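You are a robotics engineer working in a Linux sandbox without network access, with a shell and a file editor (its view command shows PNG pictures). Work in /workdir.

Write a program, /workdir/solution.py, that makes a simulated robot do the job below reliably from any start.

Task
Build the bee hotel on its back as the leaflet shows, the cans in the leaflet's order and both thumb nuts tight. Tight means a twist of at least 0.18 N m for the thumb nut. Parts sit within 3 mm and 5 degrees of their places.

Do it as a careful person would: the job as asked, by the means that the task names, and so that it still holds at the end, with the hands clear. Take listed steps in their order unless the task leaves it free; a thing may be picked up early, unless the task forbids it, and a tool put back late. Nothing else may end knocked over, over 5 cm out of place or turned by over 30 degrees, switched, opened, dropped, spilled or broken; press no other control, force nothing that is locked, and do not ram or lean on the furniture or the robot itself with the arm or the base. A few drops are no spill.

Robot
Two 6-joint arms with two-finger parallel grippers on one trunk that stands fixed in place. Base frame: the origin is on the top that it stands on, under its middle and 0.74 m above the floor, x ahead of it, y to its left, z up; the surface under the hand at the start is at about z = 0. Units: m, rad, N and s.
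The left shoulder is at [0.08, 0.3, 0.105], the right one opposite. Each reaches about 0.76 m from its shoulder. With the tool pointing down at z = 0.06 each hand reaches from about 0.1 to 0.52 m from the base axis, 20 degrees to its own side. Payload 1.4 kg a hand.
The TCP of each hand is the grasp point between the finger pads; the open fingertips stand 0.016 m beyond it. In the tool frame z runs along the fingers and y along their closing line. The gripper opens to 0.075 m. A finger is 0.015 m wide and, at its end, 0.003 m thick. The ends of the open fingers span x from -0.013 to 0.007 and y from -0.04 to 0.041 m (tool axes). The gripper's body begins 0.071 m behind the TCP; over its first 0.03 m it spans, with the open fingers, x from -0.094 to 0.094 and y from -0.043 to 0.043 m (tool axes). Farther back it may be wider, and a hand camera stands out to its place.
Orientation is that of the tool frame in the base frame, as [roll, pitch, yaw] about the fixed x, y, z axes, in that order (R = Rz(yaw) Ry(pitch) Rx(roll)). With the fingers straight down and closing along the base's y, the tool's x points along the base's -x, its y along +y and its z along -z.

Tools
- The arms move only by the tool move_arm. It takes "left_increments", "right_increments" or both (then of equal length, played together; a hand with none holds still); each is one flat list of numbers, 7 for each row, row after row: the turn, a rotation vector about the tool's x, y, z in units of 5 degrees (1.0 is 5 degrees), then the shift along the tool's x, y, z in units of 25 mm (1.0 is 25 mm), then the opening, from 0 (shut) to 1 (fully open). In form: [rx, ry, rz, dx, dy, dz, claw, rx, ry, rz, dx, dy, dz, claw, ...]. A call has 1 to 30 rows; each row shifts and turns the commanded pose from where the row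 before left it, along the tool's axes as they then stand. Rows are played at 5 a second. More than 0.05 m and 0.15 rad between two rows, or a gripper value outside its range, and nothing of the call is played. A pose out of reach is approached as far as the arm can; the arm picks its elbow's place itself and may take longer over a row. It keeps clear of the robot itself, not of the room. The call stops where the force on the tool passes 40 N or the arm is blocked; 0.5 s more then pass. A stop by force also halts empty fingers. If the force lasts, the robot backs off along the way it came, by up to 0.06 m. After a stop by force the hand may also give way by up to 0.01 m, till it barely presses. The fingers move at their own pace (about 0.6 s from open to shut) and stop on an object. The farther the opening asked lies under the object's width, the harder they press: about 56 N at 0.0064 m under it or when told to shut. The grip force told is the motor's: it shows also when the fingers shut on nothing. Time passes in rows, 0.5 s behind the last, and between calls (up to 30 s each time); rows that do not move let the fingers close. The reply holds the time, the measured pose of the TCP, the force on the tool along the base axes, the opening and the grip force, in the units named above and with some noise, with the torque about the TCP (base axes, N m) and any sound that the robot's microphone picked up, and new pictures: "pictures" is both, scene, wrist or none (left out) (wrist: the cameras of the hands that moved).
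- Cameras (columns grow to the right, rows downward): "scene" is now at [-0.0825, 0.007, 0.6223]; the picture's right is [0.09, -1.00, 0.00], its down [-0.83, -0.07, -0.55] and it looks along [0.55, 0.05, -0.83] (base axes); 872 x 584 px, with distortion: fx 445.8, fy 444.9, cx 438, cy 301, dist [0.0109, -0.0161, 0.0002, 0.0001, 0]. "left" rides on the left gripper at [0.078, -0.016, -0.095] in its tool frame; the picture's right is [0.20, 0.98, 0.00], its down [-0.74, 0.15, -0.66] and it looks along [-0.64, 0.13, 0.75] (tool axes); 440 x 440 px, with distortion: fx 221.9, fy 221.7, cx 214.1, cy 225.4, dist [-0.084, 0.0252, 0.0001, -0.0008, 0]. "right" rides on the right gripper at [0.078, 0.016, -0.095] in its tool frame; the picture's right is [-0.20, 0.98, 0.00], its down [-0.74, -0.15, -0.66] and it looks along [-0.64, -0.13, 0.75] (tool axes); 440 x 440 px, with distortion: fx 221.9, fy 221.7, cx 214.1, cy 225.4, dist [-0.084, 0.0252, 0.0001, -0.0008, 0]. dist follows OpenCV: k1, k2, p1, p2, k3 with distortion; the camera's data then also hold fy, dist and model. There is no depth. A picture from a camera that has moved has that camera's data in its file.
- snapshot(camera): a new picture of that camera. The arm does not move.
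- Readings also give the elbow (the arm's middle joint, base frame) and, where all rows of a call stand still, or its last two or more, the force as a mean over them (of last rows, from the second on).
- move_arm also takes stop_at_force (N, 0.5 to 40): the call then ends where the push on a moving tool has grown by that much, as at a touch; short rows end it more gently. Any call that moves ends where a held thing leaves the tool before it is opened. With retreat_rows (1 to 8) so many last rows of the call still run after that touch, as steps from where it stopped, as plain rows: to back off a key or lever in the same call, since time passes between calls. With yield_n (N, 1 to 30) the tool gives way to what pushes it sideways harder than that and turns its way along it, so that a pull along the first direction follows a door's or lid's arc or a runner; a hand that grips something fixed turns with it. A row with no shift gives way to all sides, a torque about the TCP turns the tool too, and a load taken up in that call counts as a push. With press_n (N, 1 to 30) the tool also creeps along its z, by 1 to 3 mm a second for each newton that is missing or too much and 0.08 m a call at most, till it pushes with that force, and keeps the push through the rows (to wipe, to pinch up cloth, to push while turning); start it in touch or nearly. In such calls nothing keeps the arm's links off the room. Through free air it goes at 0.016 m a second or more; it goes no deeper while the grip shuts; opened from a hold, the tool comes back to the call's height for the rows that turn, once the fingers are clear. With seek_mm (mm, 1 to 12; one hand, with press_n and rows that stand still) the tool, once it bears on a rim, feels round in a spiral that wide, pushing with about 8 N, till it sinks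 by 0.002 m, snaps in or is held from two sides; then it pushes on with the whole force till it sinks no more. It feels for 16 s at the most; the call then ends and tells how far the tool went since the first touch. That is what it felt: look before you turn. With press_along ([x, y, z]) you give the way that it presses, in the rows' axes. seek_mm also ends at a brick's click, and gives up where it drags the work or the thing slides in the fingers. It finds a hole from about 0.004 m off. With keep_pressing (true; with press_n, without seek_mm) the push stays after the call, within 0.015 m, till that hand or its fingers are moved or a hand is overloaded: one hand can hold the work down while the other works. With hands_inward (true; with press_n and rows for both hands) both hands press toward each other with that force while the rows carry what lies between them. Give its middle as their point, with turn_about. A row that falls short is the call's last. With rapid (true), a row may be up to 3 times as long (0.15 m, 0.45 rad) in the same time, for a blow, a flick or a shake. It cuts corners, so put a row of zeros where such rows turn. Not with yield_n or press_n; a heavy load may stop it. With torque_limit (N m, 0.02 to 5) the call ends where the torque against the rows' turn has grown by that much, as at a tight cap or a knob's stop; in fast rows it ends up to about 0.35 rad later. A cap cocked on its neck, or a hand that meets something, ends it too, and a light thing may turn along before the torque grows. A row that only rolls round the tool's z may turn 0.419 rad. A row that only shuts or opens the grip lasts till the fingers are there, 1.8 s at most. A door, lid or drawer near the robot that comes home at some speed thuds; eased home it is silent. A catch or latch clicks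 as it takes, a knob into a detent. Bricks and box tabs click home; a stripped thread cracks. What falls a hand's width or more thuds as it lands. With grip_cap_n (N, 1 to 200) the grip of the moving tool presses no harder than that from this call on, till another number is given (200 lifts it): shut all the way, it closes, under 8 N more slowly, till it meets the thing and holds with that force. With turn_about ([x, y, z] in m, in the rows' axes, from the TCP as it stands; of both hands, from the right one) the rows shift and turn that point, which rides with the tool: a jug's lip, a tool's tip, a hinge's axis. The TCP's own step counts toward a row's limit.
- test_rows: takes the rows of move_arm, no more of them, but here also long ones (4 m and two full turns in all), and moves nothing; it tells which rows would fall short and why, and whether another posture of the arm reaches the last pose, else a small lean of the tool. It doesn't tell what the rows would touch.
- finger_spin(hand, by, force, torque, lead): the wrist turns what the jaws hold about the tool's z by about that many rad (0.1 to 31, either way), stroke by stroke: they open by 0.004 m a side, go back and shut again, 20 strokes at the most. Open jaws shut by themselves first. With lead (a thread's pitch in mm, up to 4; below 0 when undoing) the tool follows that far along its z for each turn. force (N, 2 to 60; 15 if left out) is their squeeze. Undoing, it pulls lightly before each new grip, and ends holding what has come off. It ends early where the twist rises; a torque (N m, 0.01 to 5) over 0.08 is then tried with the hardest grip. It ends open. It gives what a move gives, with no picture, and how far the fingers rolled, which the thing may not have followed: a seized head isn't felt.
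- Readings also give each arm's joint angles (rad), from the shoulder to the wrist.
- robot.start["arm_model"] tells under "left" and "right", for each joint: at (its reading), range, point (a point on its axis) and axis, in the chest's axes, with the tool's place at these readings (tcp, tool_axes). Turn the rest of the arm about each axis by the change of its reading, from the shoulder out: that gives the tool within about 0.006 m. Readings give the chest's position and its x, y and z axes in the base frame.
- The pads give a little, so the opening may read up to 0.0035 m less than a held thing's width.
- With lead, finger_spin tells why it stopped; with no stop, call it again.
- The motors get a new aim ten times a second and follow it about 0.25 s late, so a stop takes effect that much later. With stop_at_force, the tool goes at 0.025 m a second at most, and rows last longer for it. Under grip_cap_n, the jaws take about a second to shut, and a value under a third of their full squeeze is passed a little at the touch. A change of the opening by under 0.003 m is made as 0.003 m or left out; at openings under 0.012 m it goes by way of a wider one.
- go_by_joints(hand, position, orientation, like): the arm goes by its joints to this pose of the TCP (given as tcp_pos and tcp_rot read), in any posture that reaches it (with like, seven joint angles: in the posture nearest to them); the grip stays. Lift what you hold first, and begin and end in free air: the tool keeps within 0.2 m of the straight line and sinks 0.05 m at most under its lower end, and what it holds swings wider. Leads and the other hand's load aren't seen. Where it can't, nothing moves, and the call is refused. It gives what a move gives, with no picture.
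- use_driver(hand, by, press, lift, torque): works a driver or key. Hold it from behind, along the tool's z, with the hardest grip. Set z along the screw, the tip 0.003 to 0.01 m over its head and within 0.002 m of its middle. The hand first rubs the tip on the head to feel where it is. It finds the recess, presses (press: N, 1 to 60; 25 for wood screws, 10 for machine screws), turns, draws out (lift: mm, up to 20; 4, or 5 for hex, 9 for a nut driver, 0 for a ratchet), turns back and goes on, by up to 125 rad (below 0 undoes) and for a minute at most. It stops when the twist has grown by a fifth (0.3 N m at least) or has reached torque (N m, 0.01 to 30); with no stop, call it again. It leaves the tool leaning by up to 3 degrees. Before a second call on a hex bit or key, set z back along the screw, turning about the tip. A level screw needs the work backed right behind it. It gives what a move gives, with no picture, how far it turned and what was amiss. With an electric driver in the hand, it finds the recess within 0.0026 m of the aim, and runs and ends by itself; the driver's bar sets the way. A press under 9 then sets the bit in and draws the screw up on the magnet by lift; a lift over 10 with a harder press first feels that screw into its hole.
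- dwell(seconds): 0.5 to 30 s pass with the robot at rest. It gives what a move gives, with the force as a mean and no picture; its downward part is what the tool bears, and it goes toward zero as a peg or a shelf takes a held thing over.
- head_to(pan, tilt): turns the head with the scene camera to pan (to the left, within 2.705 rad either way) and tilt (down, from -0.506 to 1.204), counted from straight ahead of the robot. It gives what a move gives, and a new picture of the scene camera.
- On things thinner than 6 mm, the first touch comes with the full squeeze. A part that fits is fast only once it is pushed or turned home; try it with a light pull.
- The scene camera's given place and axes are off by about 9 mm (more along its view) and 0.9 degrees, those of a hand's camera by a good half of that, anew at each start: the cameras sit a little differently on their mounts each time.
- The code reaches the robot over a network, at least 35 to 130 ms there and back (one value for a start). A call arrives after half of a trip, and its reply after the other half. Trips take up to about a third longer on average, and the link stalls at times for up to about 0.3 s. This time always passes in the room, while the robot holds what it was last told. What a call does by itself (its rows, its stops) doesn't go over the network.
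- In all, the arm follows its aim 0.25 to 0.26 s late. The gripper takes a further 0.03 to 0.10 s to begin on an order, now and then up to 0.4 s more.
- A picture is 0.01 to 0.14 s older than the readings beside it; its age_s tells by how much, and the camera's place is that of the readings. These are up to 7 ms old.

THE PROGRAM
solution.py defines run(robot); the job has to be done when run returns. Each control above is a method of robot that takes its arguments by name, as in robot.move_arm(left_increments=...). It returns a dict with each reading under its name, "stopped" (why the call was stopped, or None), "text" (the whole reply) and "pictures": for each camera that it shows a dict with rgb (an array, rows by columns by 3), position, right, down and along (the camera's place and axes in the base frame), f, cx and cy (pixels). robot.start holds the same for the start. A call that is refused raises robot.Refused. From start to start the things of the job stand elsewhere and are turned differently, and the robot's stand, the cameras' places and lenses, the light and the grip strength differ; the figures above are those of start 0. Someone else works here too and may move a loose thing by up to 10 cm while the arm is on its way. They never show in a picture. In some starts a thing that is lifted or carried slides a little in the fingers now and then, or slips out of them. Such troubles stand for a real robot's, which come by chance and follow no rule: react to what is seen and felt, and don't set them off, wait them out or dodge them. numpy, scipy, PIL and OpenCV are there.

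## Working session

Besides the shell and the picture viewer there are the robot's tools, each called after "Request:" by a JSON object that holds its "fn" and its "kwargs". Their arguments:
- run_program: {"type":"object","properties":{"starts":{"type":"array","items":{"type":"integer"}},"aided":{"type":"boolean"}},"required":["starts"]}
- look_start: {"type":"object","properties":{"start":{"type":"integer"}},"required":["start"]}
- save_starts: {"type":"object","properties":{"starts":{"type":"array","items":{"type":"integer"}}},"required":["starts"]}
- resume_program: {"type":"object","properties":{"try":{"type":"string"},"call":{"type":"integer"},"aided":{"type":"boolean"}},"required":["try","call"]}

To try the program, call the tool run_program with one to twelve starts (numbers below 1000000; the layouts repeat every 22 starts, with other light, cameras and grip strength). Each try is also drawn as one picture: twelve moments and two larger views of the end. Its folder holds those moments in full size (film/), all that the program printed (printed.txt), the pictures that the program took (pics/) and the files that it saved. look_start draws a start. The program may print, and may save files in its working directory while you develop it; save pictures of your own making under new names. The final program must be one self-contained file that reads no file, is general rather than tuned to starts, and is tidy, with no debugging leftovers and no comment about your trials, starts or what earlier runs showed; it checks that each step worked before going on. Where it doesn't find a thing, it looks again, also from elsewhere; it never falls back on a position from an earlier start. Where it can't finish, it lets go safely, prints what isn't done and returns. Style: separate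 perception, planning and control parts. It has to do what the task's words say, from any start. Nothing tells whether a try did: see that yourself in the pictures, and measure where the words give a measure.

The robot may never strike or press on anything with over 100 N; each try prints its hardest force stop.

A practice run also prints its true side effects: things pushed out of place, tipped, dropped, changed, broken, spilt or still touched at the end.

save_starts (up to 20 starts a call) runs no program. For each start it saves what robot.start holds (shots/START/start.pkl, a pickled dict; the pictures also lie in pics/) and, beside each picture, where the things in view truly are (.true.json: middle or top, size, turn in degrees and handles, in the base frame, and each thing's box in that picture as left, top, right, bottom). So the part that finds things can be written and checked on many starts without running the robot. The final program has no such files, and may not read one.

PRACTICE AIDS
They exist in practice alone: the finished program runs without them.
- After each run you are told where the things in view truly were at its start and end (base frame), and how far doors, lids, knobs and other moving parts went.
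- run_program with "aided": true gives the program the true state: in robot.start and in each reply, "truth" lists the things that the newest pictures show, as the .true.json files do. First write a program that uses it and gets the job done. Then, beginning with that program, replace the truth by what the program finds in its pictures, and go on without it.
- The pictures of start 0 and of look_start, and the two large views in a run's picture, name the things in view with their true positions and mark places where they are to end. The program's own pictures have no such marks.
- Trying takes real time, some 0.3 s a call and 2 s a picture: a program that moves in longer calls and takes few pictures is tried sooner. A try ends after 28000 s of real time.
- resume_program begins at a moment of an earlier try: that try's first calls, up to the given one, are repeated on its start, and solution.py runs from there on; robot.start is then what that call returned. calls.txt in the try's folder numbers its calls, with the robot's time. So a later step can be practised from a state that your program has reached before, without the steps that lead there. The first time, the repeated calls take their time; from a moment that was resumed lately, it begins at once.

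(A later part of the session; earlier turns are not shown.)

```bash
cd /workdir && cat src/h_plan.py
```

```text
# ======================================================================================
# Planning: room round the things, grips and routes
# ======================================================================================

class Stuck(Exception):
    """The job cannot go on."""


class Setback(Exception):
    """A step has failed, and has to be planned afresh."""


def skin(solids, pitch):
    """Points about a pitch apart all over the faces of some solids."""
    points = [solid.corners for solid in solids]
    for solid in solids:
        for triangle in solid.corners[ConvexHull(solid.corners).simplices]:
            count = math.ceil(1.5 * np.ptp(triangle, axis=0).max() / pitch) + 1
            shares = np.array([(i, j, count - i - j) for i in range(count + 1) for j in range(count + 1 - i)])
            points.append(shares @ triangle / count)
    points = np.vstack(points)
    first = np.unique(np.round(points / pitch), axis=0, return_index=True)[1]
    return points[np.union1d(first, np.arange(sum(len(solid.corners) for solid in solids)))]


@functools.lru_cache(maxsize=None)
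def gripper_skin(opening):
    """Points on the fingertips, and on the rest of the hand that faces the work."""
    solids = gripper_solids(opening)
    body = np.vstack([skin(solids[2:4], 13), skin(solids[4:], 18)])
    return skin(solids[:2], 6), body[body[:, 2] > -125]


@functools.lru_cache(maxsize=None)
def thing_skin(kind):
    points = skin(kind.shape.solids, float(np.clip(np.ptp(kind.shape.corners(), axis=0).max() / 12, 6, 9)))
    return points[points[:, 2] < 0.3 * kind.height + 6] if kind.period else points


class Room:
    """The heights of all that stands on the table, each grown sideways by several margins."""

    MARGINS = np.array([0, 1, 2, 3, 5, 8, 12, 18])
    CORNER, SIZE = np.array([-150, -800]), np.array([900, 1600])

    def __init__(self, world, without=()):
        heights = np.zeros(self.SIZE, np.uint8)
        placed = [(solid, np.eye(4)) for solid in FIXTURES]
        placed += [(solid, thing.pose()) for thing in world.things
                   if thing not in without and not isinstance(thing.parent, Tool) for solid in thing.kind.shape.solids]
        for solid, pose in placed:
            self.raise_to(heights, solid, pose)
        layers = [heights]
        for step in np.diff(self.MARGINS):
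            layers.append(cv2.dilate(layers[-1], cv2.getStructuringElement(cv2.MORPH_ELLIPSE, (2 * step + 1,) * 2)))
        self.layers = np.stack(layers, -1).reshape(-1, len(layers))

    def raise_to(self, heights, solid, pose):
        corners = apply(pose, solid.corners)
        cells = np.clip(np.round(corners[:, :2] - self.CORNER), 0, self.SIZE - 1).astype(np.int32)
        low, high = cells.min(0), cells.max(0) + 1
        mask = np.zeros(high - low, np.uint8)
        cv2.fillConvexPoly(mask, cv2.convexHull(np.ascontiguousarray((cells - low)[:, ::-1])), 1)
        x, y = np.ogrid[low[0]:high[0], low[1]:high[1]]
        top = np.full(mask.shape, min(corners[:, 2].max(), 255))
        for a, b, c, d in solid.planes @ inverse(pose):
            if c > 0.3:
                top = np.minimum(top, -(a * (x + self.CORNER[0]) + b * (y + self.CORNER[1]) + d) / c)
        window = heights[low[0]:high[0], low[1]:high[1]]
        np.maximum(window, (np.maximum(top, 0) + 0.5).astype(np.uint8) * mask, out=window)

    def around(self, poses, points, upward=1.0):
        """For each pose, the margin that its points keep; upward scales the margin from below. -1 if they touch."""
        points = (points @ np.swapaxes(poses[..., :3, :3], -1, -2) + poses[..., None, :3, 3]).astype(np.float32)
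        cells = np.clip(points[..., :2] - (self.CORNER - 0.5), 0, self.SIZE - 1).astype(np.int32)
        heights = self.layers[cells[..., 0] * self.SIZE[1] + cells[..., 1]]
        kept = ((points[..., 2:] - heights).min(-2) >= upward * self.MARGINS).sum(-1)
        return np.r_[-1, self.MARGINS][kept]

    def headroom(self, kind, pose, margin):
        """How far a part has to rise from a pose until it has this margin all round."""
        rises = np.arange(0, 130, 2.0)
        poses = np.array([shifted(pose, (rise + 1) * UP) for rise in rises])
        return rises[np.argmax(self.around(poses, thing_skin(kind), 0.0) >= margin)]

    def for_hand(self, poses, opening, upward=1.0):
        tips, body = gripper_skin(round(opening))
        return self.around(poses, tips, upward), self.around(poses, body)


def hand_pose(place, heading, pitch):
    """The fingers point down, leaning by pitch towards the heading, which the camera faces too."""
    return pose_of(turn([0, 0, heading]) @ turn([0, -pitch, 0]) @ np.diag([-1.0, 1, -1]), place)


def grip_on(kind, hold, pitch):
    """The tool in a thing's axes, with the fingertips as deep as its kind takes."""
    x, y, heading = hold
    pinch = 5.0 if kind.depth < 13 else 7.0
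    height = kind.height - kind.depth + pinch * math.cos(pitch) + 7.5 * abs(math.sin(pitch))
    return hand_pose((x, y, height), heading, pitch) @ pose_of(None, (pinch - FINGERTIP) * UP)


def approach_opening(kind):
    return min(FULL_OPENING, kind.width + 12)


def pads_on(kind):
    """Where the fingers meet a part, in the tool's axes."""
    return np.array([(0, -kind.width / 2, 10), (0, kind.width / 2, 10)])


def release_opening(kind):
    return kind.width + 5.5


@dataclass(eq=False)
class Seat:
    """Where a part belongs, and how far it goes down from the rim to get there. No owner means the table."""
    owner: Thing
    local: np.ndarray
    depth: float = 0.0
    part: Thing = None
    turns: float = 0.0      # how far a nut has been screwed on
    tight: bool = False

    def pose(self):
        return self.owner.pose() @ self.local if self.owner else self.local


@dataclass(eq=False)
class Move:
    hand: str
    grip: np.ndarray    # the tool in the part's axes
    cost: float
    part: Thing = None
    seat: Seat = None


class Planner:
    PITCHES = np.array([-48, -42, -36, -24, -12, 0, 6, 12, 18, 24, 30, 35, 42, 48, 58]) * DEG
    SPARE = 0.025       # the least distance of a joint from its limits
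    FAIR = 6.0          # a move that costs more is worth a change of grip

    def __init__(self, world):
        self.world, self.failed, self.dice = world, [], np.random.default_rng(0)

    def costs(self, room, hand, poses, opening, rise):
        """What it costs to work with the tool at each pose and to leave it straight up; infinite where it cannot."""
        tool, costs = self.world.tools[hand], np.full(poses.shape[:-2], np.inf)
        levels, spare = tool.joints_for(np.stack([poses, level_pose(0, 0, rise) @ poses]))
        joints, spare = levels[0], spare.min(0)
        reached = spare > self.SPARE
        if reached.any():
            tips, body = room.for_hand(poses[reached], opening, 0.0)
            crowding = np.interp(tips, (0, 1, 3, 5), (12, 5, 1, 0)) + np.interp(body, (3, 8, 12, 18), (8, 2, 0.5, 0))
            costs[reached] = np.where((tips < 0) | (body < 3), np.inf, crowding) + np.interp(
                spare[reached], (self.SPARE, 0.06, 0.12), (3, 0.7, 0)) + 0.15 * joints[reached, 5] ** 2
            gaps = np.minimum(*(self.elbow_room(hand, level[reached], opening) for level in levels))
            costs[reached] += np.where(gaps < -2, np.inf, np.interp(gaps, (-2, 6, 15, 25), (10, 4, 1.2, 0)))
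        return costs

    def elbow_room(self, hand, joints, opening):
        """For each posture, how far gripper and wrist stay from where the robot would stop them to spare its own body."""
        own, other = (self.world.tools[arm].linkage for arm in (hand, other_hand(hand)))
        tools, pivots = own.forward(joints), own.hinges(joints)[0]
        points = guard_points(hand, opening) @ tools[:, :3, :3].transpose(0, 2, 1) + tools[:, None, :3, 3]
        zones = [*BODY_ZONES, (pivots[:, None, 1], pivots[:, None, 2], 63),
                 (*other.hinges(self.parked(other_hand(hand)))[0][1:3], 88)]
        gaps = [distance_to_segment(points, start, end).min(1) - radius for start, end, radius in zones]
        gaps += [distance_to_segment(pivots[:, 3:], start, end).min(1) - radius - 45 for start, end, radius in BODY_ZONES]
        return np.min(gaps, 0)

    def grips(self, kind):
        """All grips, by hold and pitch, and then by the turns that leave the part the same."""
        grips = np.array([grip_on(kind, hold, pitch) for hold in kind.holds for pitch in self.PITCHES])
        return kind.turns() @ grips[:, None]

    def pick_costs(self, room, kind, pose, sunk=0.0):
        """For each hand, the cost of each grip."""
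        return {hand: self.costs(room, hand, pose @ self.grips(kind), approach_opening(kind), max(sunk + 8, 22))
                for hand in HANDS}

    def righting_costs(self, room, kind):
        """For each hand and grip, what it costs to set a fallen part down here and there, turned towards standing."""
        stops = np.array([shifted(stop.pose(), 1.5 * UP) for stop in self.table_seats(room, kind.righted)[:30]])
        grips = inverse(kind.quarter) @ self.grips(kind)[:, :1]
        poses, fit = (stops[:, None] @ kind.righted.turns()).reshape(-1, 4, 4) @ grips, grips[:, 0, 2, 2] < -0.5
        costs = {hand: np.full(poses.shape[:2], np.inf) for hand in HANDS}
        for hand in HANDS:
            costs[hand][fit] = self.costs(room, hand, poses[fit], release_opening(kind), 20)
        return costs

    def place_costs(self, room, kind, seat):
        if kind.righted and seat.owner:
            return self.righting_costs(room, kind)
        rise = room.headroom(kind, seat.pose(), 4) + 6
        poses = shifted(seat.pose(), 1.5 * UP) @ self.grips(kind)
        return {hand: self.with_twist(kind, self.costs(room, hand, poses, release_opening(kind), rise)) for hand in HANDS}

    @staticmethod
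    def with_twist(kind, costs):
        """The costs by turn, for a part that has to be turned on clockwise from there."""
        return np.max([np.roll(costs, steps, -1) for steps in range(round(kind.twist / TURN_STEP) + 1)], 0)

    def distrust(self, part, hand):
        """An extra cost for the grips that are like one that has failed on this part."""
        grips, costs = self.grips(part.kind), 0.0
        for move in self.failed:
            if move.part is part and move.hand == hand:
                cosines = ((grips[..., :3, :3] * move.grip[:3, :3]).sum((-1, -2)) - 1) / 2
                costs = costs + 0.5 + 4 * np.exp(8 * (cosines - 1))
        return costs

    def best_move(self, kind, picks, places):
        """The hand and the grip that suit both ends of a move best."""
        leaning = np.tile((self.PITCHES / (20 * DEG)) ** 2, len(kind.holds))
        totals = np.array([picks[hand] + (places[hand].min(1) + leaning)[:, None] for hand in HANDS])
        hand, *grip = np.unravel_index(totals.argmin(), totals.shape)
        return Move(HANDS[hand], self.grips(kind)[tuple(grip)], totals.min())

    def table_seats(self, room, kind):
        """Free places between the arms, where a part can change hands."""
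        yaws = np.arange(0, kind.period - 0.1, 30 * DEG) if kind.period else [0.0]
        poses = level_poses([(*place, yaw) for place in grid(110, 410, -220, 260, 20).reshape(-1, 2) for yaw in yaws])
        kept = room.around(level_pose(0, 0, 1) @ poses, thing_skin(kind), 0.0)
        free = self.dice.permutation(np.flatnonzero(kept >= 18))
        return [Seat(None, poses[index]) for index in free[:120]]

    def onward(self, room, kind, stop, places):
        """The cost of taking a part from a stop on the table to its seat."""
        return self.best_move(kind, self.pick_costs(room, kind, stop.pose()), places).cost

    def next_move(self, parts, seats):
        """Shares the parts out among the seats, and gives the next move: straight there, or by way of the table."""
        kind, room = parts[0].kind, Room(self.world)
        picks = [{hand: costs + self.distrust(part, hand)
                  for hand, costs in self.pick_costs(room, kind, part.pose(), part.sunk()).items()} for part in parts]
        places = [self.place_costs(room, kind, seat) for seat in seats]
        moves = [[self.best_move(kind, pick, place) for place in places] for pick in picks]
        costs = np.array([[min(move.cost, 30) for move in row] for row in moves])
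        pairs = sorted(zip(*linear_sum_assignment(costs ** 2)), key=lambda pair: (costs[pair] > self.FAIR, -costs[pair]))
        for i, j in pairs:
            best = replace(moves[i][j], part=parts[i], seat=seats[j])
            if best.cost > self.FAIR:
                for stop in self.table_seats(Room(self.world, [parts[i]]), kind):
                    first = self.best_move(kind, picks[i], self.pick_costs(room, kind, stop.pose()))
                    if first.cost + 3 < best.cost:
                        cost = first.cost + 3 + self.onward(room, kind, stop, places[j])
                        best = replace(first, cost=cost, part=parts[i], seat=stop) if cost < best.cost else best
            if best.cost < np.inf:
                return best
        raise Setback(f"no hand can bring the {kind.name} to its place")

    def stop_for(self, hand, seat):
        """A place on the table for the held part, from which it can go on to its seat."""
        room, kind = Room(self.world), self.world.tools[hand].held.kind
        places, stops = self.place_costs(room, kind, seat), self.table_seats(room, kind)
        costs = [self.turn_at(room, hand, stop)[1] + min(self.onward(room, kind, stop, places), 50) for stop in stops]
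        if min(costs, default=np.inf) == np.inf:
            raise Stuck(f"there is no place to put the {kind.name} down")
        return stops[np.argmin(costs)]

    def turn_at(self, room, hand, seat):
        """The turn of the held part in its seat that suits the hand best."""
        part = self.world.tools[hand].held
        turns = part.kind.turns()
        poses = shifted(seat.pose(), 4 * UP) @ turns @ inverse(part.local)
        costs = self.costs(room, hand, poses, release_opening(part.kind) - 2, room.headroom(part.kind, seat.pose(), 4) + 1)
        costs = self.with_twist(part.kind, costs)
        return turns[costs.argmin()], costs.min()

    def sweep(self, nut, widest):
        """The best way to turn a nut: a hand, its grip, and the headings at which a stroke begins and ends."""
        room, best, least = Room(self.world, [nut]), None, np.inf
        poses = level_pose(*nut.pose()[:2, 3], WALL + ROOF_THICKNESS) @ self.grips(NUT)
        for hand in HANDS:
            costs = self.costs(room, hand, poses, approach_opening(NUT), THREAD + 18)
            for steps in range(2, 1 + round(widest / TURN_STEP)):
                totals = (np.max([np.roll(costs, step, -1) for step in range(steps + 1)], 0)
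                          + (self.PITCHES[:, None] / (20 * DEG)) ** 2 + 24 / steps)
                pitch, first = np.unravel_index(totals.argmin(), totals.shape)
                if totals.min() < least:
                    grip = grip_on(NUT, NUT.holds[0], self.PITCHES[pitch])
                    best, least = (hand, grip, first * TURN_STEP, (first - steps) * TURN_STEP), totals.min()
        if best is None:
            raise Stuck("no hand can turn the thumb nut")
        return best

    def reachable(self, hand, pose, pivot):
        """Joints for a pose, leaned outwards about a point of the tool as little as the arm needs; None if that fails."""
        tool, point = self.world.tools[hand], apply(pose, pivot)
        axis = np.cross(unit((pose[:3, 3] - tool.linkage.base) * (1, 1, 0)), UP)
        leaned = np.tile(pose, (31, 1, 1))
        leaned[:, :3, :3] = Rotation.from_rotvec(np.outer(np.arange(31) * 1.5 * DEG, axis)).as_matrix() @ pose[:3, :3]
        leaned[:, :3, 3] = point - leaned[:, :3, :3] @ pivot
        joints, spare = tool.joints_for(leaned)
        return joints[np.argmax(spare > 0.02)] if (spare > 0.02).any() else None

    def lowest_point(self, hand):
        """The middle of the held part's foot, or of the fingertips, in the tool's axes."""
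        part = self.world.tools[hand].held
        return part.local[:3, 3] if part else FINGERTIP * UP

    def leg_cost(self, room, hand, start, end):
        """The length of a straight move of the joints, plus a toll wherever it comes close to something."""
        tool = self.world.tools[hand]
        length = np.abs((end - start) * (420, 350, 300, 200, 150, 90)).max()
        postures = np.linspace(start, end, 2 + int(length / 6))
        poses = tool.pose_at(postures)
        kept = np.min([*room.for_hand(poses, tool.opening), self.elbow_room(hand, postures, tool.opening) + 3], 0)
        if tool.held:
            kept = np.minimum(kept, room.around(poses @ tool.held.local, thing_skin(tool.held.kind)))
        return length + np.interp(kept, (-1, 0, 3, 8, 12, 18), (3000, 500, 120, 30, 8, 0)).sum()

    def route(self, room, hand, goal):
        """Joint postures that lead from where the arm is to the goal, round and over the things."""
        tool, pivot = self.world.tools[hand], self.lowest_point(hand)

        def detours(joints):
            pose = tool.pose_at(joints)
            inward = unit((tool.linkage.base - pose[:3, 3]) * (1, 1, 0))
            room_inward = max(0.0, np.linalg.norm((tool.linkage.base - pose[:3, 3])[:2]) - 230)
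            moves = [(up, min(back, room_inward)) for up, back in ((25, 0), (50, 0), (80, 0), (115, 0), (50, 50), (90, 70), (130, 140))]
            vias = [self.reachable(hand, shifted(pose, up * UP + back * inward), pivot) for up, back in moves]
            return [(0.0, joints)] + [(self.leg_cost(room, hand, joints, via), via) for via in vias if via is not None]

        start, best, least = tool.joints(), None, np.inf
        if self.leg_cost(room, hand, start, goal) < 60:
            return [goal]
        pairs = sorted(itertools.product(detours(start), detours(goal)), key=lambda pair: pair[0][0] + pair[1][0])
        for (first_cost, first), (last_cost, last) in pairs:
            if first_cost + last_cost + 300 * abs(first[0] - last[0]) < least:
                cost = first_cost + last_cost + self.leg_cost(room, hand, first, last)
                if cost < least:
                    best, least = [first, last, goal], cost
        note("route", hand, least)  #dev
        return best

    def parked(self, hand):
        """A posture that is out of the other arm's way and out of the scene camera's view."""
        linkage, heading = self.world.tools[hand].linkage, (65 if hand == "left" else -65) * DEG
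        place = linkage.base + (230 * math.cos(heading), 230 * math.sin(heading), 175)
        return linkage.solve(hand_pose(place, heading, 0))[0]

    def viewpoint(self, room, hand, point, roll=0.0, distance=130.0):
        """Joints from which the hand's camera sees a point beyond the fingertips, with the wrist rolled; None if none."""
        tool = self.world.tools[hand]
        heading = math.atan2(*(point - tool.linkage.base)[1::-1])
        options = list(itertools.product((0, 12, 24, 36, -15, -30), (-60, -25, 10, -110), (1.0, 1.3, 0.8), (0, -0.4, 0.4)))
        poses = np.array([pose_of(turn([0, 0, heading]) @ turn([0, -lean * DEG, 0]), point)
                          @ hand_pose((0, 0, 0), roll + extra, 0) @ pose_of(None, (-ahead, 0, -distance * scale))
                          for lean, ahead, scale, extra in options])
        joints, spare = tool.joints_for(poses)
        kept = np.min([*room.for_hand(level_pose(0, 0, -15) @ poses, tool.opening), self.elbow_room(hand, joints, tool.opening)], 0)
        good = (spare > 0.04) & (kept >= 18)
        return joints[good.argmax()] if good.any() else None
```

```bash
cd /workdir && cat src/j_skills.py
```

```text
# ======================================================================================
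# Control: looking, picking, placing and screwing
# ======================================================================================

class Hands:
    """The skills from which the job is put together."""

    def __init__(self, robot):
        self.world = World(robot.start)
        note("world", self.world)  #dev
        self.link = Link(robot, self.world)
        self.planner = Planner(self.world)
        self.arms = {hand: Arm(self.link, hand, robot.start) for hand in HANDS}
        self.dice = np.random.default_rng(0)

    def holder(self):
        return next((hand for hand in HANDS if self.world.tools[hand].held), None)

    def check(self, hand, reply):
        """Raises a setback if the held part has gone, or the hand has met something."""
        tool = self.world.tools[hand]
        if (part := tool.held) and tool.opening < 0.7 * part.kind.width - 1:
            self.world.lose(part)
            raise Setback(f"the {part.kind.name} has slipped out")
        if reply["stopped"]:
            raise Setback(f"the {hand} hand was stopped: {reply['stopped']}")

    def go(self, hand, goal):
        arm, start = self.arms[hand], self.world.tools[hand].joints()
        self.check(hand, arm.travel(self.planner.route(Room(self.world), hand, goal)))
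        if np.abs(arm.tool.joints() - goal).max() > 0.15:
            self.check(hand, arm.travel(self.planner.route(Room(self.world), hand, start)))
            raise Setback(f"the {hand} arm does not get there that way")

    def park(self, hand):
        goal = self.planner.parked(hand)
        if np.abs(goal - self.world.tools[hand].joints()).max() > 0.1:
            self.go(hand, goal)

    def rise(self, hand, height):
        """Lifts the hand straight up, leaning it only where the arm is too short."""
        arm, pivot = self.arms[hand], self.planner.lowest_point(hand)
        start = arm.tool.pose()
        steps = np.linspace(0, height, 2 + int(height / 10))[1:]
        path = [self.planner.reachable(hand, shifted(start, step * UP), pivot) for step in steps]
        arm.touching = False
        return arm.follow([joints for joints in path if joints is not None] or [arm.tool.joints()])

    def approach(self, hand, pose, opening=None):
        self.park(other_hand(hand))
        goal = self.planner.reachable(hand, pose, self.planner.lowest_point(hand))
        if goal is None:
            raise Setback(f"the {hand} hand cannot get there")
        if opening is not None and abs(opening - self.arms[hand].opening) > 1:
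            self.arms[hand].set_fingers(opening)
        self.go(hand, goal)

    def visit(self, hand, point, roll=0.0):
        """Brings a hand's camera over a place; gives whether that hand can get there."""
        goal = self.planner.viewpoint(Room(self.world), hand, np.asarray(point, float), roll)
        if goal is not None:
            self.park(other_hand(hand))
            self.go(hand, goal)
        return goal is not None

    def look(self, camera, things):
        """Takes a picture. Gives, for each of the things, whether it is where it is believed."""
        seen = self.world.see_all(self.link.picture(camera), things)
        return [seen[thing] for thing in things]

    def glance(self):
        """Checks the table with the head camera, and finds what has been moved."""
        view = self.link.picture("scene")
        for thing, seen in self.world.see_all(view).items():
            if seen is False and thing.kind is not LEAFLET:
                self.world.find_again(view, thing, 130)

    def look_for(self, hand, thing):
        """Searches round the place where a thing has been, with the hand's camera and then with the head's."""
        if not any(self.world.find_again(self.link.picture(camera), thing, 130) for camera in (hand, "scene")):
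            self.park(hand)
            if not self.world.find_again(self.link.picture("scene"), thing, 200) and thing.kind.width:
                self.world.lose(thing)
        raise Setback(f"the {thing.kind.name} has moved")

    def straddle(self, hand, part, grip):
        """Brings the open fingers down on both sides of a part."""
        arm, kind = self.arms[hand], part.kind
        tips, opening = pads_on(kind), approach_opening(kind)

        def above(height):
            return shifted(part.pose() @ grip, height * UP)

        def look():
            seen = self.look(hand, part.lineage())
            note("pick", kind.name, hand, seen, part.pose(), "pitch", (math.pi - lean_of(grip)) / DEG)  #dev
            if not any(seen):
                self.look_for(hand, part.lineage()[0])

        self.approach(hand, above(kind.depth + 25), opening)
        look()
        if self.planner.costs(Room(self.world), hand, above(2.5)[None], opening - 2, 8)[0] == np.inf:
            raise Setback(f"there is no room round the {kind.name}")
        arm.settle(above(kind.depth + 6), tips, 0.15 * (opening - kind.width))
        look()
        self.check(hand, arm.line(above(4)))
        arm.settle(above(0), tips, 1.2, 3)
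        if arm.miss(above(0), tips)[1] > 0.35 * kind.depth:
            raise Setback(f"the fingers do not get down beside the {kind.name}")

    def pinch(self, hand, kind, force=FULL_GRIP):
        arm = self.arms[hand]
        arm.set_fingers(0, grip_cap_n=force)
        note("width", arm.tool.opening)  #dev
        if not -4 < arm.tool.opening - kind.width < 2:
            arm.set_fingers(approach_opening(kind))
            raise Setback(f"the fingers have missed the {kind.name}")

    def pick(self, hand, part, grip):
        self.straddle(hand, part, grip)
        self.pinch(hand, part.kind)
        sunk, lineage = part.sunk(), part.lineage()
        self.world.grasp(hand, part)
        self.check(hand, self.rise(hand, sunk + 14))
        seen = self.look(hand, lineage)
        note("held", seen, inverse(part.local))  #dev


class Placing:
    """Brings the part that a hand holds into a seat."""

    def __init__(self, hands, hand, seat):
        self.hands, self.world, self.hand, self.seat = hands, hands.world, hand, seat
        self.arm = hands.arms[hand]
        self.part, room = self.arm.tool.held, Room(self.world)
        self.kind = self.part.kind
        self.twist = hands.planner.turn_at(room, hand, seat)[0]
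        self.clear = max(room.headroom(self.kind, seat.pose(), 6), seat.depth)
        self.anchors = seat.owner.lineage() if seat.owner else []
        self.offset = np.eye(4)

    def above(self, height, yaw=0.0):
        """The tool's pose that holds the part so high over its seat."""
        return self.seat.pose() @ self.offset @ level_pose(0, 0, height, yaw) @ self.twist @ inverse(self.part.local)

    def heights(self):
        """Of the corners of the part's foot, over its seat."""
        return apply(inverse(self.seat.pose()) @ self.part.pose(), self.kind.foot)[:, 2]

    def aim(self, height, tolerance, tries=3):
        return self.arm.settle(self.above(height), apply(self.part.local, self.kind.foot), tolerance, tries)

    def step_to(self, height, yaw=0.0):
        self.hands.check(self.hand, self.arm.nudge(self.above(height, yaw), free=False))

    def look(self):
        self.world.belief.loosen(self.part.span, 0.004 * self.part.leeway())
        *seen, _ = self.hands.look(self.hand, [*self.anchors, self.part])
        if False in seen and True not in seen:
            self.hands.rise(self.hand, max(5, self.clear + 15 - self.heights().min()))
            self.hands.look_for(self.hand, self.anchors[0])

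    def arrive(self):
        note("place", self.kind.name, self.seat.pose(), "clear", self.clear)  #dev
        self.hands.approach(self.hand, self.above(self.clear + 16))
        self.look()
        if self.hands.planner.turn_at(Room(self.world), self.hand, self.seat)[1] == np.inf:
            raise Setback(f"the {self.kind.name} does not go in with this grip")
        self.aim(self.clear + 10, 1.5, 4)
        if self.clear > self.seat.depth + 4 and not self.arm.touching:
            self.look()
            self.hands.check(self.hand, self.arm.line(self.above(self.seat.depth + 10)))

    def line_up(self):
        """Holds the part just over the rim."""
        for _ in range(2):
            self.look()
            if self.aim(self.seat.depth + 3.5, 0.3 + 0.35 * self.kind.lead_in):
                break

    def lower(self):
        """Goes down in steps for as long as the part slides in; gives whether it has got home."""
        rim = aim = self.seat.depth
        for step in (4.5, 5.5, 10, 11, 11, 11, 5, 5):
            height = self.heights().max()
            inside = height < rim - 4
            if not rim or height < 3.5 or height - aim > (10 if inside else 6.5) or (self.arm.touching and not inside):
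                break
            aim = max(aim - step, min(0, aim - 3))
            self.step_to(aim)
            if self.kind.period and step < 5:
                self.look()
            note("  enter", self.arm.miss(self.above(0), apply(self.part.local, self.kind.foot))[0], self.heights().max() - aim)  #dev
        return self.heights().max() < 6

    def back_out(self):
        """Lifts the part off whatever stopped it, and learns from the height at which that was."""
        heights, rim = self.heights(), self.seat.depth
        note("  blocked", heights.min() - rim, heights.max() - rim)  #dev
        if self.seat.owner and self.arm.touching and 1 < heights.min() - rim < 9:
            self.world.touch(self.part, self.seat.owner, self.kind.foot[heights.argmin()], self.seat.local[2, 3] + rim)
        self.hands.check(self.hand, self.hands.rise(self.hand, max(4, rim + 8 - self.heights().min())))
        self.world.belief.loosen(self.part.span, 0.1 * self.part.leeway())
        self.hands.look("scene", [self.part])

    def insert(self):
        for attempt in range(10):
            scatter = self.hands.dice.normal(size=3) * self.kind.lead_in * min(0.2 * attempt, 0.8)
            self.offset = level_pose(*scatter[:2], 0, scatter[2] / 100)
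            self.line_up()
            if self.lower():
                return
            self.back_out()
        raise Setback(f"the {self.kind.name} does not go in")

    def set_down(self):
        """Goes on down till the seat bears the part."""
        for push in (2, 4.5, 7):
            if not self.arm.touching:
                self.step_to(-push)
        note("  down", self.heights().min(), self.heights().max())  #dev

    def let_go(self):
        self.arm.nudge(shifted(self.arm.tool.pose(), 0.3 * UP), free=False)
        self.arm.set_fingers(release_opening(self.kind))
        self.world.release(self.hand, self.seat.owner)
        if not self.seat.owner:
            self.world.settle(self.part)
        self.hands.check(self.hand, self.hands.rise(self.hand, self.kind.depth + 18))

    def sits_right(self):
        seen = self.hands.look(self.hand, [*self.anchors, self.part])
        note("placed", seen, twist_between(self.seat.pose() @ self.twist, self.part.pose()) / np.r_[DEG, DEG, DEG, 1, 1, 1])  #dev
        offsets = apply(self.part.pose(), self.kind.foot) - apply(self.seat.pose() @ self.twist, self.kind.foot)
        return seen[-1] is not False and np.abs(offsets).max() < 5.0

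    def verify(self):
        """Looks at the part in its seat; if that leaves a doubt, again from two other sides."""
        for roll in (None, 0.9, -0.9):
            if roll:
                self.world.belief.loosen(self.part.span, self.part.leeway())
                self.hands.visit(self.hand, self.part.top(), roll)
            if self.sits_right() or not self.seat.owner:
                break
        else:
            raise Setback(f"the {self.kind.name} does not sit right")
        if self.seat.owner:
            self.world.settle(self.part, self.seat.local @ self.twist)
            self.seat.part, self.part.fitted = self.part, True

    def run(self):
        self.arrive()
        self.insert()
        self.set_down()
        self.let_go()
        self.verify()


class Threading(Placing):
    """Sets a nut on its stud and turns it till the thread has caught."""

    def lower(self):
        for aim in (0, -2.5, -4.5):
            if not self.arm.touching:
                self.step_to(aim)
        height, twist = self.heights().max(), self.kind.twist
        note("  nut on", height, self.arm.miss(self.above(0), apply(self.part.local, self.kind.foot))[0])  #dev
        if not -3 < height < THREAD_MOUTH + 1.5:
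            return False
        turning = np.array([self.above(height - 3, -twist * share) for share in np.linspace(0.2, 1, 5)])
        self.hands.check(self.hand, self.arm.follow(self.arm.tool.joints_for(turning)[0]))
        height = self.heights().max()
        self.step_to(height + 6.5, -twist)
        note("  nut pull", height, self.heights().max() - height)  #dev
        if self.heights().max() > height + 2.5:
            return False
        self.twist = level_pose(0, 0, 0, -twist) @ self.twist
        return True

    def set_down(self):
        self.step_to(self.heights().max() - 1)


class Screwing:
    """Runs a nut that has caught its thread down the stud, stroke by stroke, and tightens it."""

    LIGHT_GRIP = 11         # N; the fingers slip before they can overtighten
    AIMED_TORQUE = 0.45     # N m as read, well beyond what the wrist's friction and the reading's scatter add
    LEAST_TORQUE = 0.33     # N m as read, enough where the hardest grip slips

    def __init__(self, hands, seat, widest):
        self.hands, self.world, self.seat, self.nut = hands, hands.world, seat, seat.part
        self.hand, self.grip, self.first, self.last = hands.planner.sweep(self.nut, widest)
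        self.arm, self.heading = hands.arms[self.hand], self.first
        note("nut sweep", self.hand, (math.pi - lean_of(self.grip)) / DEG, (self.first - self.last) / DEG)  #dev

    def pose(self, heading):
        return level_pose(*self.nut.pose()[:3, 3], heading) @ self.grip

    def height(self):
        """Of the nut over the roof."""
        return self.nut.local[2, 3] - ROOF_THICKNESS

    def look(self):
        return self.hands.look(self.hand, self.nut.lineage())

    def swing(self, heading):
        """Turns the hand about the stud; gives the twist that the wrist feels then."""
        headings = np.linspace(self.heading, heading, 2 + int(abs(heading - self.heading) / 0.13))[1:]
        reply = self.arm.follow(self.arm.tool.joints_for(np.array([self.pose(each) for each in headings]))[0])
        self.hands.check(self.hand, reply)
        self.heading, fingers = heading, self.arm.tool.pose()[:3, 2]
        return np.dot(reply[f"{self.hand}_torque"], fingers) / fingers[2]

    def take_hold(self, force):
        """Goes back to where a stroke begins, and grips the nut there."""
        if self.heading != self.first:
            self.arm.set_fingers(approach_opening(NUT) - 2)
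            self.look()
            self.swing(self.first)
            if not any(self.look()):
                raise Setback("the thumb nut is not where it was")
            self.arm.settle(self.pose(self.first), pads_on(NUT), 1.0, 2)
        self.hands.pinch(self.hand, NUT, force)

    def run_down(self):
        turns = max((THREAD + 0.6) / THREAD_PITCH - self.seat.turns, (self.height() - 1.5) / THREAD_PITCH)
        stroke = (self.first - self.last) / (2 * math.pi)
        for _ in range(math.ceil(turns / stroke)):
            self.take_hold(self.LIGHT_GRIP)
            torque = self.swing(self.last)
            self.seat.turns += stroke
            self.world.sink(self.nut, min(THREAD_PITCH * stroke, max(self.height(), 0)))
            note("  nut stroke", self.height(), torque)  #dev

    def tighten(self):
        """Turns on in small steps with the hardest grip; gives whether the twist has risen far enough."""
        torques = [0.0]
        for _ in range(math.ceil(3 * math.pi / (self.first - self.last))):
            self.take_hold(FULL_GRIP)
            while self.heading > self.last:
                torques.append(self.swing(max(self.last, self.heading - (2.5 if torques[-1] > 0.17 else 8) * DEG)))
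                note("  nut torque", torques[-1])  #dev
                if torques[-1] > self.AIMED_TORQUE or sum(torque > self.LEAST_TORQUE for torque in torques) > 7:
                    return True
        return False

    def run(self):
        hands = self.hands
        try:
            hands.straddle(self.hand, self.nut, inverse(self.nut.pose()) @ self.pose(self.first))
            self.run_down()
            tight = self.tighten()
        finally:
            self.arm.set_fingers(approach_opening(NUT) - 2, grip_cap_n=FULL_GRIP)
        hands.check(self.hand, hands.rise(self.hand, 30))
        self.world.belief.loosen(self.nut.span, spread(0.01, (0.01, 0.01, 1.5)))
        self.look()
        note("nut done", tight, self.height())  #dev
        if not tight or self.height() > 3.0:
            raise Setback("the thumb nut is not tight on the roof")
        self.seat.tight = True
```

```bash
cd /workdir && cat src/k_job.py src/i_control.py
```

```text
# ======================================================================================
# The job
# ======================================================================================

class Job:
    def __init__(self, robot):
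        self.hands = Hands(robot)
        self.world, self.link, self.planner = self.hands.world, self.hands.link, self.hands.planner
        self.first_views = self.world.take(robot.start)
        self.colours, self.steps, self.move = None, [], None

    def study(self, view, merit):
        """Refines the known things from a view, and adds the ones that it shows for the first time."""
        world = self.world
        if view.camera != "scene":
            world.see_fingers(view)
        world.see_all(view)
        world.discover(view, merit)
        if world.one(LEAFLET) and not self.colours and view.camera == "scene":
            self.colours = world.can_order(view)

    def look_round(self):
        """Goes over the table with the hands' cameras for as long as something is missing."""
        for reach, headings in ((370, (0, 30, 60)), (250, (-40, 10, 55, 95)), (150, (-70, 0, 70))):
            for hand, side in zip(HANDS, (1, -1)):
                for heading in np.array(headings) * side * DEG:
                    point = self.world.tools[hand].linkage.base + (reach * math.cos(heading), reach * math.sin(heading), 40)
                    if self.world.missing() and self.hands.visit(hand, point):
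                        self.study(self.link.picture(hand), 0.05)
                        self.study(self.link.picture("scene"), 0.0)

    def look_over(self):
        """Studies the table with the head camera, the arms out of its way."""
        for hand in HANDS:
            self.hands.park(hand)
        for pan, merit in ((0.45, 0.1), (-0.45, 0.1), (0.15, 0.0)):
            self.study(self.link.turn_head(pan, 1.0), merit)

    def survey(self):
        """Finds the things, reads the leaflet, and learns from the frame how the cameras and joints are off."""
        world = self.world
        for hand in HANDS:
            world.see_fingers(self.first_views[hand])
        world.discover(self.first_views["scene"], 0.15)
        self.look_over()
        if not world.one(FRAME):
            self.look_round()
        for hand, roll in itertools.product(HANDS[::-1], (0.0, -0.9, 0.9)):
            if world.one(FRAME) and self.hands.visit(hand, apply(world.one(FRAME).pose(), (-20, 0, 40)), roll):
                self.study(self.link.picture(hand), 0.05)
        self.look_round()
        note("survey", self.colours, [kind.name for kind in world.missing()])  #dev

    def lay_out_steps(self):
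        """The leaflet's steps: each kind of part with its seats."""
        frame, block, roof = (self.world.one(kind) for kind in (FRAME, BLOCK, ROOF))
        if not (frame and block and roof and self.colours):
            raise Stuck("the frame, the cane block, the roof or the leaflet's order of the cans is not to be seen")

        def in_frame(x, y, floor=FLOOR, rim=WALL):
            return Seat(frame, level_pose(x, y, floor), rim - floor)

        self.steps = [
            (DIVIDER, [in_frame(x, 0) for x in SLOTS]),
            (BLOCK, [in_frame(*BLOCK_SPOT)]),
            (CANE, [Seat(block, level_pose(*hole, BLOCK.height - BLOCK_HOLE_DEPTH), BLOCK_HOLE_DEPTH) for hole in BLOCK_HOLES]),
            *((CANS[colour], [in_frame(*spot)]) for colour, spot in zip(self.colours, CAN_SPOTS)),
            (CORK, [in_frame(*hole, POCKET, SHELF) for hole in CORK_HOLES]),
            (LOG, [in_frame(*LOG_HOLE, POCKET, SHELF)]),
            (ROOF, [in_frame(STUDS[0][0], 0, WALL, STUD_TOP)]),
            (NUT, [Seat(roof, level_pose(0, y, ROOF_THICKNESS + THREAD), THREAD_MOUTH) for _, y in STUDS])]

    def loose(self, kind):
        return [part for part in self.world.all_of(kind) if not part.fitted]

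    def search(self):
        """Looks all over the table for what is missing, and then closely at the parts that had fallen."""
        lost = list(self.world.lost)
        self.look_over()
        self.look_round()
        for part in lost:
            for hand, roll in itertools.product(HANDS, (-0.9, 0.9)):
                if part in self.world.things and self.hands.visit(hand, part.top(), roll):
                    self.hands.look(hand, [part])

    def fetch(self, kind, seats):
        """Picks up a part for one of the seats."""
        note("checkpoint", self)  #dev
        self.move = None
        self.hands.glance()
        if self.world.lost or not self.loose(kind):
            self.search()
        if self.world.lost or not self.loose(kind):
            raise Setback(f"a {(self.world.lost[0].kind.upright if self.world.lost else kind).name} is not to be found")
        parts = [part for part in self.loose(kind) if part.kind.righted][:1] or self.loose(kind)
        self.move = move = self.planner.next_move(parts, seats)
        note("plan", move.part.kind.name, move.hand, move.cost, "direct" if move.seat.owner else "relay")  #dev
        self.hands.pick(move.hand, move.part, move.grip)
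        if move.part.kind.righted and move.seat.owner:
            self.world.count_as_righted(move.part)
            move.seat = self.planner.stop_for(move.hand, move.seat)

    def bring(self, kind, seats):
        """Takes a part to its seat, or to a stop on the table if it needs another grip for that."""
        if not self.hands.holder():
            self.fetch(kind, seats)
        move, seat = self.move, self.move.seat
        failures = sum(failed is move for failed in self.planner.failed)
        if failures > 1 or self.planner.turn_at(Room(self.world), move.hand, seat)[1] == np.inf:
            seat = self.planner.stop_for(move.hand, seat if seat.owner else seats[0])
        (Threading if kind.twist and seat.owner else Placing)(self.hands, move.hand, seat).run()

    def recover(self):
        """Gets the hands clear after a setback."""
        for hand in HANDS:
            if self.world.tools[hand].pose()[2, 3] < 125:
                self.hands.rise(hand, 35)

    def persist(self, attempt, is_done, patience):
        """Repeats an attempt till its work is done, and bears with so many setbacks."""
        for _ in range(4 * patience):
            if is_done():
                return
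            try:
                attempt()
            except Setback as setback:
                note("SETBACK", str(setback))  #dev
                patience -= 1
                if not patience:
                    raise Stuck(str(setback)) from None
                print(f"Trying again: {setback}.")
                self.planner.failed += [self.move] if self.move else []
                self.recover()
        raise Stuck("the work does not get on")

    def build(self):
        for kind, seats in self.steps:
            self.persist(lambda: self.bring(kind, [seat for seat in seats if not seat.part]),
                         lambda: all(seat.part for seat in seats), 7 + len(seats))
        self.move = None
        for seat in self.steps[-1][1]:
            note("checkpoint", self)  #dev
            strokes = itertools.chain((180 * DEG, 90 * DEG, 90 * DEG), itertools.repeat(60 * DEG))
            self.persist(lambda: Screwing(self.hands, seat, next(strokes)).run(), lambda: seat.tight, 8)

    def withdraw(self):
        """Puts down what a hand still holds, and parks both arms."""
        hand = self.hands.holder()
        for _ in range(3):
            try:
                self.recover()
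                if self.hands.holder():
                    Placing(self.hands, hand, self.planner.stop_for(hand, self.move.seat)).run()
                for hand in HANDS:
                    self.hands.park(hand)
                return
            except (Setback, Stuck) as trouble:
                print(f"While withdrawing: {trouble}.")

    def left_to_do(self):
        if not self.steps:
            return ["everything"]
        unplaced = [(kind, sum(not seat.part for seat in seats)) for kind, seats in self.steps]
        loose_nuts = sum(not seat.tight for seat in self.steps[-1][1])
        return ([f"{count} x {kind.name} to place" for kind, count in unplaced if count]
                + [f"{loose_nuts} x thumb nut to tighten"] * bool(loose_nuts))


def run(robot):
    job = Job(robot)
    try:
        job.survey()
        job.lay_out_steps()
        job.build()
    except (Stuck, Setback, robot.Refused) as trouble:
        print(f"Stopping: {trouble}.")
    job.withdraw()
    left = job.left_to_do()
    print(f"Not done: {', '.join(left)}." if left else "The bee hotel is built, and both thumb nuts are tight.")


# ======================================================================================
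# Control: moving the soft arms to where they are truly wanted
# ======================================================================================

class Link:
    """Passes calls to the robot, and their replies to the world."""

    def __init__(self, robot, world):
        self.robot, self.world = robot, world

    def call(self, name, **arguments):
        reply = getattr(self.robot, name)(**arguments)
        note("call", name, arguments, reply)  #dev
        return reply, self.world.take(reply)

    def picture(self, camera):
        view = self.call("snapshot", camera=camera)[1][camera]
        if not self.world.is_at_rest(view):
            self.call("dwell", seconds=1.0)
            view = self.call("snapshot", camera=camera)[1][camera]
        return view

    def turn_head(self, pan, tilt):
        self.call("head_to", pan=pan, tilt=tilt)
        return self.picture("scene")


class Arm:
    """One arm. Its joints stick within a band round their command, so each command leads by that band."""

    FRICTION = np.array([0.31, 0.32, 0.66, 0.38, 0.44, 0.31]) * DEG
    RUBBING = np.array([0, 0.06, 0, 0, 0, 0]) * DEG                 # more friction per N m
    GIVE = np.array([0.2, 0.17, 0.23, 0.21, 0.24, 0.13]) * DEG      # steps this small need only part of the lead
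    DROOP = np.array([0, 0.07, 0.14, 0.04, 0, 0]) * DEG
    SOFTNESS = np.array([0, 0.5, 0.5, 2, 2, 0]) * DEG               # per N m of a load

    def __init__(self, link, hand, start):
        self.link, self.hand, self.tool = link, hand, link.world.tools[hand]
        self.command, self.opening = read_pose(start, hand), FULL_OPENING
        self.bias, self.touching = np.zeros(6), False

    def commands_for(self, path):
        """The joint commands that bring the arm through true joint postures, and the readings to expect."""
        tool, readings = self.tool, path - self.tool.error(path)
        steps, lag = np.diff(np.vstack([tool.reading, readings]), axis=0), tool.lag
        for reading, step in zip(readings, steps):
            lag = np.clip(lag - 2 * step, -tool.BACKLASH, tool.BACKLASH)
            reading += tool.lag - lag
        steps = np.diff(np.vstack([tool.reading, readings]), axis=0)
        lead = (self.FRICTION + self.RUBBING * np.abs(tool.torques(path))) * np.tanh(steps / self.GIVE)
        commands = readings + lead + self.bias - self.DROOP - self.SOFTNESS * tool.torques(path, 0.0)
        return np.clip(commands, tool.linkage.low + 0.003, tool.linkage.high - 0.003), readings

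    def learn(self, wanted):
        """Shifts later commands by some of what the last one fell short."""
        short = wanted - self.tool.reading
        gain = np.interp(np.abs(short), (0.3 * DEG, 0.8 * DEG), (0.08, 0.5))
        self.bias = np.clip(0.95 * self.bias + gain * short, -0.7 * DEG, 0.7 * DEG)

    def send(self, poses, **options):
        """Plays rows through commanded poses of the tool; gives the last reply."""
        rows = []
        for pose in poses:
            parts = math.ceil(max(1e-9, *np.linalg.norm(twist_between(self.command, pose).reshape(2, 3), axis=1) / (0.14, 45)))
            for left in range(parts, 0, -1):
                step = twist_between(self.command, pose) / left
                rows.append([*(step[:3] / (5 * DEG)), *(step[3:] / 25), self.opening / FULL_OPENING])
                self.command = twisted(self.command, step)
        for first in range(0, len(rows), 30):
            flat = [float(value) for row in rows[first:first + 30] for value in row]
            reply = self.link.call("move_arm", **{f"{self.hand}_increments": flat}, **options)[0]
            if reply["stopped"] or any("out of reach" in key for key in reply):
                self.command = read_pose(reply, self.hand)
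                break
        return reply

    def follow(self, path):
        """Goes through true joint postures, one a row."""
        commands, readings = self.commands_for(np.array(path))
        start = self.tool.reading  #dev
        reply = self.send(self.tool.linkage.forward(commands))
        note("follow", self, readings[-1] - start, readings[-1] - self.tool.reading)  #dev
        return reply

    def travel(self, postures):
        """Moves the joints from posture to posture, easing in and out of each."""
        path, here = [], self.tool.joints()
        for posture in postures:
            length = np.abs((posture - here) * (420, 350, 300, 220, 220, 200)).max()
            if length > 0.01:
                shares = np.linspace(0, 1, 2 + int(length / 32 + math.sqrt(length / 30)))[1:]
                path += [here + (posture - here) * (0.5 * share + 0.5 * share ** 2 * (3 - 2 * share)) for share in shares]
            here = posture
        return self.follow(path or [here])

    def line(self, goal, step=8.0):
        """Moves the tool along a straight line to a true pose."""
        here = self.tool.pose()
        twist = twist_between(here, goal)
        count = math.ceil(max(np.linalg.norm(twist[3:]) / step, np.linalg.norm(twist[:3]) / 0.08, 1e-9))
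        poses = np.array([twisted(here, twist * (index + 1) / count) for index in range(count)])
        return self.follow(self.tool.joints_for(poses)[0])

    def nudge(self, goal, free=True):
        """A short step to a true pose. It goes by the joints, which is the most exact way."""
        (command,), (reading,) = self.commands_for(self.tool.joints_for(goal[None])[0])
        pose = self.tool.linkage.forward(command)
        start = self.tool.reading  #dev
        try:
            reply = self.link.call("go_by_joints", hand=self.hand, position=(pose[:3, 3] / 1000).tolist(),
                                   orientation=Rotation.from_matrix(pose[:3, :3]).as_euler("xyz").tolist(),
                                   like=np.insert(command, 2, 0).tolist())[0]
            self.command = read_pose(reply, self.hand) if reply["stopped"] else pose
        except self.link.robot.Refused as refusal:
            note("refused", str(refusal))  #dev
            reply = self.send([pose])
        short = self.tool.pose()[2, 3] - goal[2, 3]
        self.touching = reply[f"{self.hand}_contact_force"][2] + 9.81 * self.tool.load() > 4 and short > 0.8
        if free and not self.touching and not reply["stopped"]:
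            self.learn(reading)
        note("follow", self, reading - start, reading - self.tool.reading)  #dev
        return reply

    def miss(self, goal, points):
        """How far the worst of some points of the tool lies sideways from where it should be, and how far above."""
        offsets = apply(self.tool.pose(), points) - apply(goal, points)
        return np.linalg.norm(offsets[:, :2], axis=1).max(), offsets[:, 2].mean()

    def settle(self, goal, points, tolerance, tries=4):
        """Nudges until the points lie within tolerance sideways or the tool touches; gives whether that came about."""
        for _ in range(tries):
            self.nudge(goal)
            sideways, upward = self.miss(goal, points)
            note("settle", self, sideways, upward)  #dev
            if self.touching or (sideways < tolerance and abs(upward) < 1.2 + tolerance):
                return True
        return False

    def set_fingers(self, opening, **options):
        self.opening = opening
        return self.send([self.command] * 2, **options)
```

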